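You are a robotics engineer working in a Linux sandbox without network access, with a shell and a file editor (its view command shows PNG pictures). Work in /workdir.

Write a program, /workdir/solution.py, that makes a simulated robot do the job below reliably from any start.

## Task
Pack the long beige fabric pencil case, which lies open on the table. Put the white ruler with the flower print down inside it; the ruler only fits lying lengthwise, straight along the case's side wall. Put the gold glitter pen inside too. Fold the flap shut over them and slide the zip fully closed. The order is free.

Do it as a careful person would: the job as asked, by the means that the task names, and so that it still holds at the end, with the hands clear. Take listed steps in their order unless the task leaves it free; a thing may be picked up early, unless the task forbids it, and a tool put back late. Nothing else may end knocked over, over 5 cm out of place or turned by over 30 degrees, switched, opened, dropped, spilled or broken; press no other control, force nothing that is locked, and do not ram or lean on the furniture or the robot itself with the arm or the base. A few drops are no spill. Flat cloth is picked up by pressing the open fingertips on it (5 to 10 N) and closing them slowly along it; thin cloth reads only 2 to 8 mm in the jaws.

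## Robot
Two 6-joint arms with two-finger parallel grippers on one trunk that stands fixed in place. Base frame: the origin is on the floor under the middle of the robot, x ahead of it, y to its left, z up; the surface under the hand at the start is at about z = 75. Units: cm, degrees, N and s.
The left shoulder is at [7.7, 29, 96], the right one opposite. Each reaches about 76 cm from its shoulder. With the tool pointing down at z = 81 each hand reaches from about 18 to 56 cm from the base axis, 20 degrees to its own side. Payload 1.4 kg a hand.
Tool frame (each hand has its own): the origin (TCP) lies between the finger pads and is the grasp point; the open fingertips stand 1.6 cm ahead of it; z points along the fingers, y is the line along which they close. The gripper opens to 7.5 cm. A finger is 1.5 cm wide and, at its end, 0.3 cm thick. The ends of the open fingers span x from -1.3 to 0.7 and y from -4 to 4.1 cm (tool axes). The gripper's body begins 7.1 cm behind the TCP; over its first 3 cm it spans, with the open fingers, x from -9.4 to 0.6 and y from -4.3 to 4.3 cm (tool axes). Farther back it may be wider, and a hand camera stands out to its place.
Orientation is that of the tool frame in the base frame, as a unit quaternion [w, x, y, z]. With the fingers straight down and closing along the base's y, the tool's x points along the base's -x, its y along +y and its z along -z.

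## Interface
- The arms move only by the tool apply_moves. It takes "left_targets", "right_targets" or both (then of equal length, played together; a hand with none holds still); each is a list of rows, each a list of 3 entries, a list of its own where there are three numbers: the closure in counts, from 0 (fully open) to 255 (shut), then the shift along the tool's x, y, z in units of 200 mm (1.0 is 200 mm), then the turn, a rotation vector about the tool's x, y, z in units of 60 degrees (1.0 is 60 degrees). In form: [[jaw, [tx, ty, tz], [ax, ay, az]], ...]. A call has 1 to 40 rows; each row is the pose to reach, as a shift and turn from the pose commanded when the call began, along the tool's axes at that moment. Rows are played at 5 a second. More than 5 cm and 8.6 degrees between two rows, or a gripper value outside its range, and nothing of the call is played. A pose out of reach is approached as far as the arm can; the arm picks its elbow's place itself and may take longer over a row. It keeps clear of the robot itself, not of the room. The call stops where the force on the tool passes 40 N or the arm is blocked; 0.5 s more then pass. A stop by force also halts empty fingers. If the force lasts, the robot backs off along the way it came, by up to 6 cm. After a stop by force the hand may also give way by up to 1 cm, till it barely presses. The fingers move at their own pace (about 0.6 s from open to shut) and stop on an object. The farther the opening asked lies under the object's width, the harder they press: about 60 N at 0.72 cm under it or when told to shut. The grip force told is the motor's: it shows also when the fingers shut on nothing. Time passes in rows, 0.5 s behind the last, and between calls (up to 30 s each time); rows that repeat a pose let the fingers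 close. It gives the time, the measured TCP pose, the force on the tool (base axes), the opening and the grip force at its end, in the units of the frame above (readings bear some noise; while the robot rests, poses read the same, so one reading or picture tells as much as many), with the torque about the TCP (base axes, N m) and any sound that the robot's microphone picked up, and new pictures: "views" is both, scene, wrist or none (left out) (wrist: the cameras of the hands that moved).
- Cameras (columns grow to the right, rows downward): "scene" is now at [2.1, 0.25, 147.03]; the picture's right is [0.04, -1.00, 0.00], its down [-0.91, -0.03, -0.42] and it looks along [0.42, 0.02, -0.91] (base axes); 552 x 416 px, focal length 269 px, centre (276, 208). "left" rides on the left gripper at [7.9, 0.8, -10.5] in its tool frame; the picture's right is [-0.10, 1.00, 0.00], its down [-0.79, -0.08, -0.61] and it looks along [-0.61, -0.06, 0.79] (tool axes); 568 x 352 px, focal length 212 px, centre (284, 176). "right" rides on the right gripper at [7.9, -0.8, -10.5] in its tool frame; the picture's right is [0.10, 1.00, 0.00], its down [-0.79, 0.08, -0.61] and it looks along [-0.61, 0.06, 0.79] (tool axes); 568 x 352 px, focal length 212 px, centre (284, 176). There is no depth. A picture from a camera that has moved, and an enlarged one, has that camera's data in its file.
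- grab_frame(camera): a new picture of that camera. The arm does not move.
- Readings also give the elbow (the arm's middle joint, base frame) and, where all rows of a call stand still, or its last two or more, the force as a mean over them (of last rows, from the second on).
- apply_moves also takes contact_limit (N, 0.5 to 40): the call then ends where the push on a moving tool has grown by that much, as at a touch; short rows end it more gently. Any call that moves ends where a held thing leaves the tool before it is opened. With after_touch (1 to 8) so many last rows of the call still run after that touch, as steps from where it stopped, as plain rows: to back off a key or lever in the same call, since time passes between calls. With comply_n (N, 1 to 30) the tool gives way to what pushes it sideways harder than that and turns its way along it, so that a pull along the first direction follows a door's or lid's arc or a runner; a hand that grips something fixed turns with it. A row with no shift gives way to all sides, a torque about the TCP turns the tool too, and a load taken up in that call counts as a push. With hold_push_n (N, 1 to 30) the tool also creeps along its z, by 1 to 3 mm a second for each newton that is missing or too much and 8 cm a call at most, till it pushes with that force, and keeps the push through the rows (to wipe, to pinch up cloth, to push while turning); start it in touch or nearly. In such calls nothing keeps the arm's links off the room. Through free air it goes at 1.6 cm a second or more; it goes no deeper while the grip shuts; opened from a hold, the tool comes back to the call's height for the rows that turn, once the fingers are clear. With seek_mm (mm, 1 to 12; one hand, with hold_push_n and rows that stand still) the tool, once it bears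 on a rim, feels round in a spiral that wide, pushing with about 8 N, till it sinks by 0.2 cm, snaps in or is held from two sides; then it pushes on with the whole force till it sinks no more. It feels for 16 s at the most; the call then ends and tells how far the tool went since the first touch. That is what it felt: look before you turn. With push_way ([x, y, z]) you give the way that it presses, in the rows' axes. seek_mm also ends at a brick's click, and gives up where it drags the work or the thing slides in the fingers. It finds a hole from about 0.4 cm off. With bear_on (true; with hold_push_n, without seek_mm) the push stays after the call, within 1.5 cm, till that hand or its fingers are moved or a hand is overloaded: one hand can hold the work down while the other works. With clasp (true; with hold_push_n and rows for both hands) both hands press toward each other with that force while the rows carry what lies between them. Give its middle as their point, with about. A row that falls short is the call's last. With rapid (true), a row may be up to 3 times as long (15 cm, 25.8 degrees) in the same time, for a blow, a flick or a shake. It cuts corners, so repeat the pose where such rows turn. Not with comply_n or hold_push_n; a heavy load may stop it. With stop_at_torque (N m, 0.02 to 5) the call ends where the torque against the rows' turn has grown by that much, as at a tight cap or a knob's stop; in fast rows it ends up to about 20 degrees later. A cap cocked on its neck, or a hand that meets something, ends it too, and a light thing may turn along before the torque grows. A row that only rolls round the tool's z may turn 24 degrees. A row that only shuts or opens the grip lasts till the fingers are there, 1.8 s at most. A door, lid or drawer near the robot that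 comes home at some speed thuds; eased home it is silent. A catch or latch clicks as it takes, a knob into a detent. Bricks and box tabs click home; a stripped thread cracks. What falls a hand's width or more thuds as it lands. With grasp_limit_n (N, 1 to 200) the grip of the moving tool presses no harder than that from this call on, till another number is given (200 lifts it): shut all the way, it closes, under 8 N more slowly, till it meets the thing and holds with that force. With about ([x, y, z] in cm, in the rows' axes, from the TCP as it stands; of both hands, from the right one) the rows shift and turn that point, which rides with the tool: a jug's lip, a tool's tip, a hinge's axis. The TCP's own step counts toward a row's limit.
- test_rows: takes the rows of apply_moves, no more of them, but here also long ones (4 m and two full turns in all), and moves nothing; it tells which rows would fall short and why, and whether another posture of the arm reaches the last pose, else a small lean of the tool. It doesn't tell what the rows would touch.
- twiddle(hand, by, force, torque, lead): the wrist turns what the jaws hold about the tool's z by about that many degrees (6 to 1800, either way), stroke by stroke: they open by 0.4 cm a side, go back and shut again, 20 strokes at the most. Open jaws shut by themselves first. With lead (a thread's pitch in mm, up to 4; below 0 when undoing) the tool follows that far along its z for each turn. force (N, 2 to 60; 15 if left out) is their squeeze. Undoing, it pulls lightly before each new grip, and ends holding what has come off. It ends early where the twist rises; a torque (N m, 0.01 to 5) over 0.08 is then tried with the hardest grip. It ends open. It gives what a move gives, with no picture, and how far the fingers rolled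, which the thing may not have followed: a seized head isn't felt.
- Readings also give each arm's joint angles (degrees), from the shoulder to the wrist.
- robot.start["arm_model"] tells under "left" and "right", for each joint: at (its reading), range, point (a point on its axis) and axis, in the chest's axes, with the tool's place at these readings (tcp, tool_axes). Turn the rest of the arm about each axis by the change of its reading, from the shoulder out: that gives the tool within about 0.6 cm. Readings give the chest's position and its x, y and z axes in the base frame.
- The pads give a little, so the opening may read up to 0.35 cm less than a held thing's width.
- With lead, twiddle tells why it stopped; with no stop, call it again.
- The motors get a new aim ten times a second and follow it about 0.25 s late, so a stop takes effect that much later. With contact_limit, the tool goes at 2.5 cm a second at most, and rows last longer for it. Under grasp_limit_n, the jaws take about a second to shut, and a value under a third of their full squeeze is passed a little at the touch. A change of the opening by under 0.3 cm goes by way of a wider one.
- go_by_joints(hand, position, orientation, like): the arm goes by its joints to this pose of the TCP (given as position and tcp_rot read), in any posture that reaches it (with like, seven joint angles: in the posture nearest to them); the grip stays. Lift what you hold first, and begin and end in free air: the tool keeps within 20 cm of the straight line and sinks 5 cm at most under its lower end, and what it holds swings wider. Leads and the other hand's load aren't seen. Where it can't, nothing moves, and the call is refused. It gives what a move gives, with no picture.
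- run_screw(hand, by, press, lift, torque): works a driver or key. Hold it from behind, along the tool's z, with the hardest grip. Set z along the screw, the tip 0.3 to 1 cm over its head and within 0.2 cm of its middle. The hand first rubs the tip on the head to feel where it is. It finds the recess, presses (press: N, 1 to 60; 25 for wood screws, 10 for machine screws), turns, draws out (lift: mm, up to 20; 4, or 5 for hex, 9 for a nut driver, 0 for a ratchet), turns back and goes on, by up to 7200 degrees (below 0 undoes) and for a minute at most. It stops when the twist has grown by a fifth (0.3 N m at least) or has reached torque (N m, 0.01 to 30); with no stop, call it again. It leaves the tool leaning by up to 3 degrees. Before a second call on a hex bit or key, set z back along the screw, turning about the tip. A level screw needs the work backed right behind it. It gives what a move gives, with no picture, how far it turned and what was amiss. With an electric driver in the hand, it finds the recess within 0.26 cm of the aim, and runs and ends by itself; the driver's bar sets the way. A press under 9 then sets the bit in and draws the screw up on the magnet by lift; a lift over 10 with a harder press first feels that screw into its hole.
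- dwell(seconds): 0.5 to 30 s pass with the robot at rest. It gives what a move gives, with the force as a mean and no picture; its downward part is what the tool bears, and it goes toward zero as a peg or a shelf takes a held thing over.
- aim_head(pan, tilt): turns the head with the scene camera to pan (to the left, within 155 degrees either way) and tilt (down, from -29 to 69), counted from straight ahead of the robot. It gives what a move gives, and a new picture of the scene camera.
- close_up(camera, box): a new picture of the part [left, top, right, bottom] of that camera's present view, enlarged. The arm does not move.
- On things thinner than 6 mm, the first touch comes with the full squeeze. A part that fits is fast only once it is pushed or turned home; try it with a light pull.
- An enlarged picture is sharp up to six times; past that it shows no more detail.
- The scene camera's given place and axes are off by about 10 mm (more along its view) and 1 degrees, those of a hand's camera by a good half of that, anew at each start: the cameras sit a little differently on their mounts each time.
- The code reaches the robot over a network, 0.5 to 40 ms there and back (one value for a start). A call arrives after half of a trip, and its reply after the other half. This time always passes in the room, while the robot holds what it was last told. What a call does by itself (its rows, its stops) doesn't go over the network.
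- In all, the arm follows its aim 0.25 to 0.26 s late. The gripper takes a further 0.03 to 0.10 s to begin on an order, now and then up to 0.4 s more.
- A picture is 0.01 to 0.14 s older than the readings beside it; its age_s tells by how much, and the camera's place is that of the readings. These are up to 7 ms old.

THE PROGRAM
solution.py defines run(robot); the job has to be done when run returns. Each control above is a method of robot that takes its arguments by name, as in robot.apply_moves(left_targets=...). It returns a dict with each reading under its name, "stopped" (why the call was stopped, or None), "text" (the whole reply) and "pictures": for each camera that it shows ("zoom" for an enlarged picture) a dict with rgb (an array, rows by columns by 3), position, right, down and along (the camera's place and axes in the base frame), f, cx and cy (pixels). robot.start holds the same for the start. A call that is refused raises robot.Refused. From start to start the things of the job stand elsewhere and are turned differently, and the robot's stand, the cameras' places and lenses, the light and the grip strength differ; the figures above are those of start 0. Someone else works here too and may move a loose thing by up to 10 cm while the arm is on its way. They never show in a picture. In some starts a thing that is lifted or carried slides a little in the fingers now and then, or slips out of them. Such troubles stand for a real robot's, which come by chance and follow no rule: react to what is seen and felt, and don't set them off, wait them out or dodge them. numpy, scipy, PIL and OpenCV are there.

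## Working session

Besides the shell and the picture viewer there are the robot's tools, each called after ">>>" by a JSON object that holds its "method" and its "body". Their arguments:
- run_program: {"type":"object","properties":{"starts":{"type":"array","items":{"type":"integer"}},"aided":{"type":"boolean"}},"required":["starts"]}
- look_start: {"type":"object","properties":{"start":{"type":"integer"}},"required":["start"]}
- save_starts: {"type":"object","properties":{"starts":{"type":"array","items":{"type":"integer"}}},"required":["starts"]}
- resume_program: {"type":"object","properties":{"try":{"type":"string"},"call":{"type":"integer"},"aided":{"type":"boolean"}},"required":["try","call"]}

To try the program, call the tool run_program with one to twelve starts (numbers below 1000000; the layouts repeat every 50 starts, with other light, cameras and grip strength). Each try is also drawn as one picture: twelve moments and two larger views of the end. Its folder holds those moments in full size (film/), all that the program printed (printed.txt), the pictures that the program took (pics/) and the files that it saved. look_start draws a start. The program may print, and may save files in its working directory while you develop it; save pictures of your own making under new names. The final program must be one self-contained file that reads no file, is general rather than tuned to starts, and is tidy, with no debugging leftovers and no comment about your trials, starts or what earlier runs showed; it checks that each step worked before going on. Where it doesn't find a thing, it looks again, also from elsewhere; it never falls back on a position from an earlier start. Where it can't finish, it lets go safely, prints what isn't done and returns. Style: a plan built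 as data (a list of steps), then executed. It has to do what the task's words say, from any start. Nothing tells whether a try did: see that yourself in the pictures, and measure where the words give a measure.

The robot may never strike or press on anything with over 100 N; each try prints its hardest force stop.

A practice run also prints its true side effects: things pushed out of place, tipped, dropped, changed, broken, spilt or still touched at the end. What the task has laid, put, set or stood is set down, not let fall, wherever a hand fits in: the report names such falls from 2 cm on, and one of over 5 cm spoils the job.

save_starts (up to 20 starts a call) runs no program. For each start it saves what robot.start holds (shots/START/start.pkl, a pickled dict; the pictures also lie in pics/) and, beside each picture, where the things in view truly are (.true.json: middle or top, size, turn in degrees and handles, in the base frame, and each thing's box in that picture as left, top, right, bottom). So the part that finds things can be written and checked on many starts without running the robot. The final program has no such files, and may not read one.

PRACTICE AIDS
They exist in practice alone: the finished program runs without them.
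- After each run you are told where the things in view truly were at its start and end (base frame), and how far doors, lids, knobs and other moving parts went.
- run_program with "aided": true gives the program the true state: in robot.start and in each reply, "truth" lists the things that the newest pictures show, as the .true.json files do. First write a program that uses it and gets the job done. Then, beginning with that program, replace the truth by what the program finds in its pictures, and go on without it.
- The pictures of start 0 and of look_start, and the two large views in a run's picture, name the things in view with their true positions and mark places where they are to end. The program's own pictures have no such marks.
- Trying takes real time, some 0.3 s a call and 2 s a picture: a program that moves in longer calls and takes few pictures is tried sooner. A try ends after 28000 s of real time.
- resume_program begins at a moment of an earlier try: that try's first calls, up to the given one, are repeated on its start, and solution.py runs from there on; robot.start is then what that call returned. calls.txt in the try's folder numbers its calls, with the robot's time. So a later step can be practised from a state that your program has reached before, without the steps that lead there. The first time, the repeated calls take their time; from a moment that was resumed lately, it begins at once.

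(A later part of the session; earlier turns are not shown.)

View /workdir/m.png

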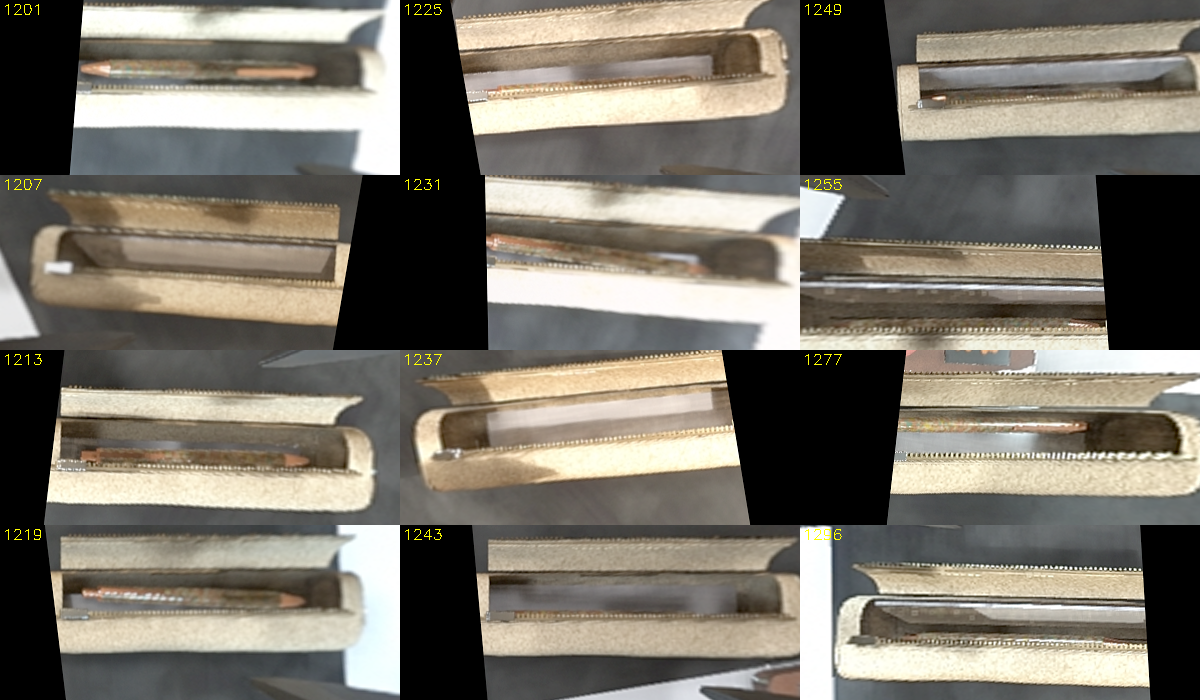

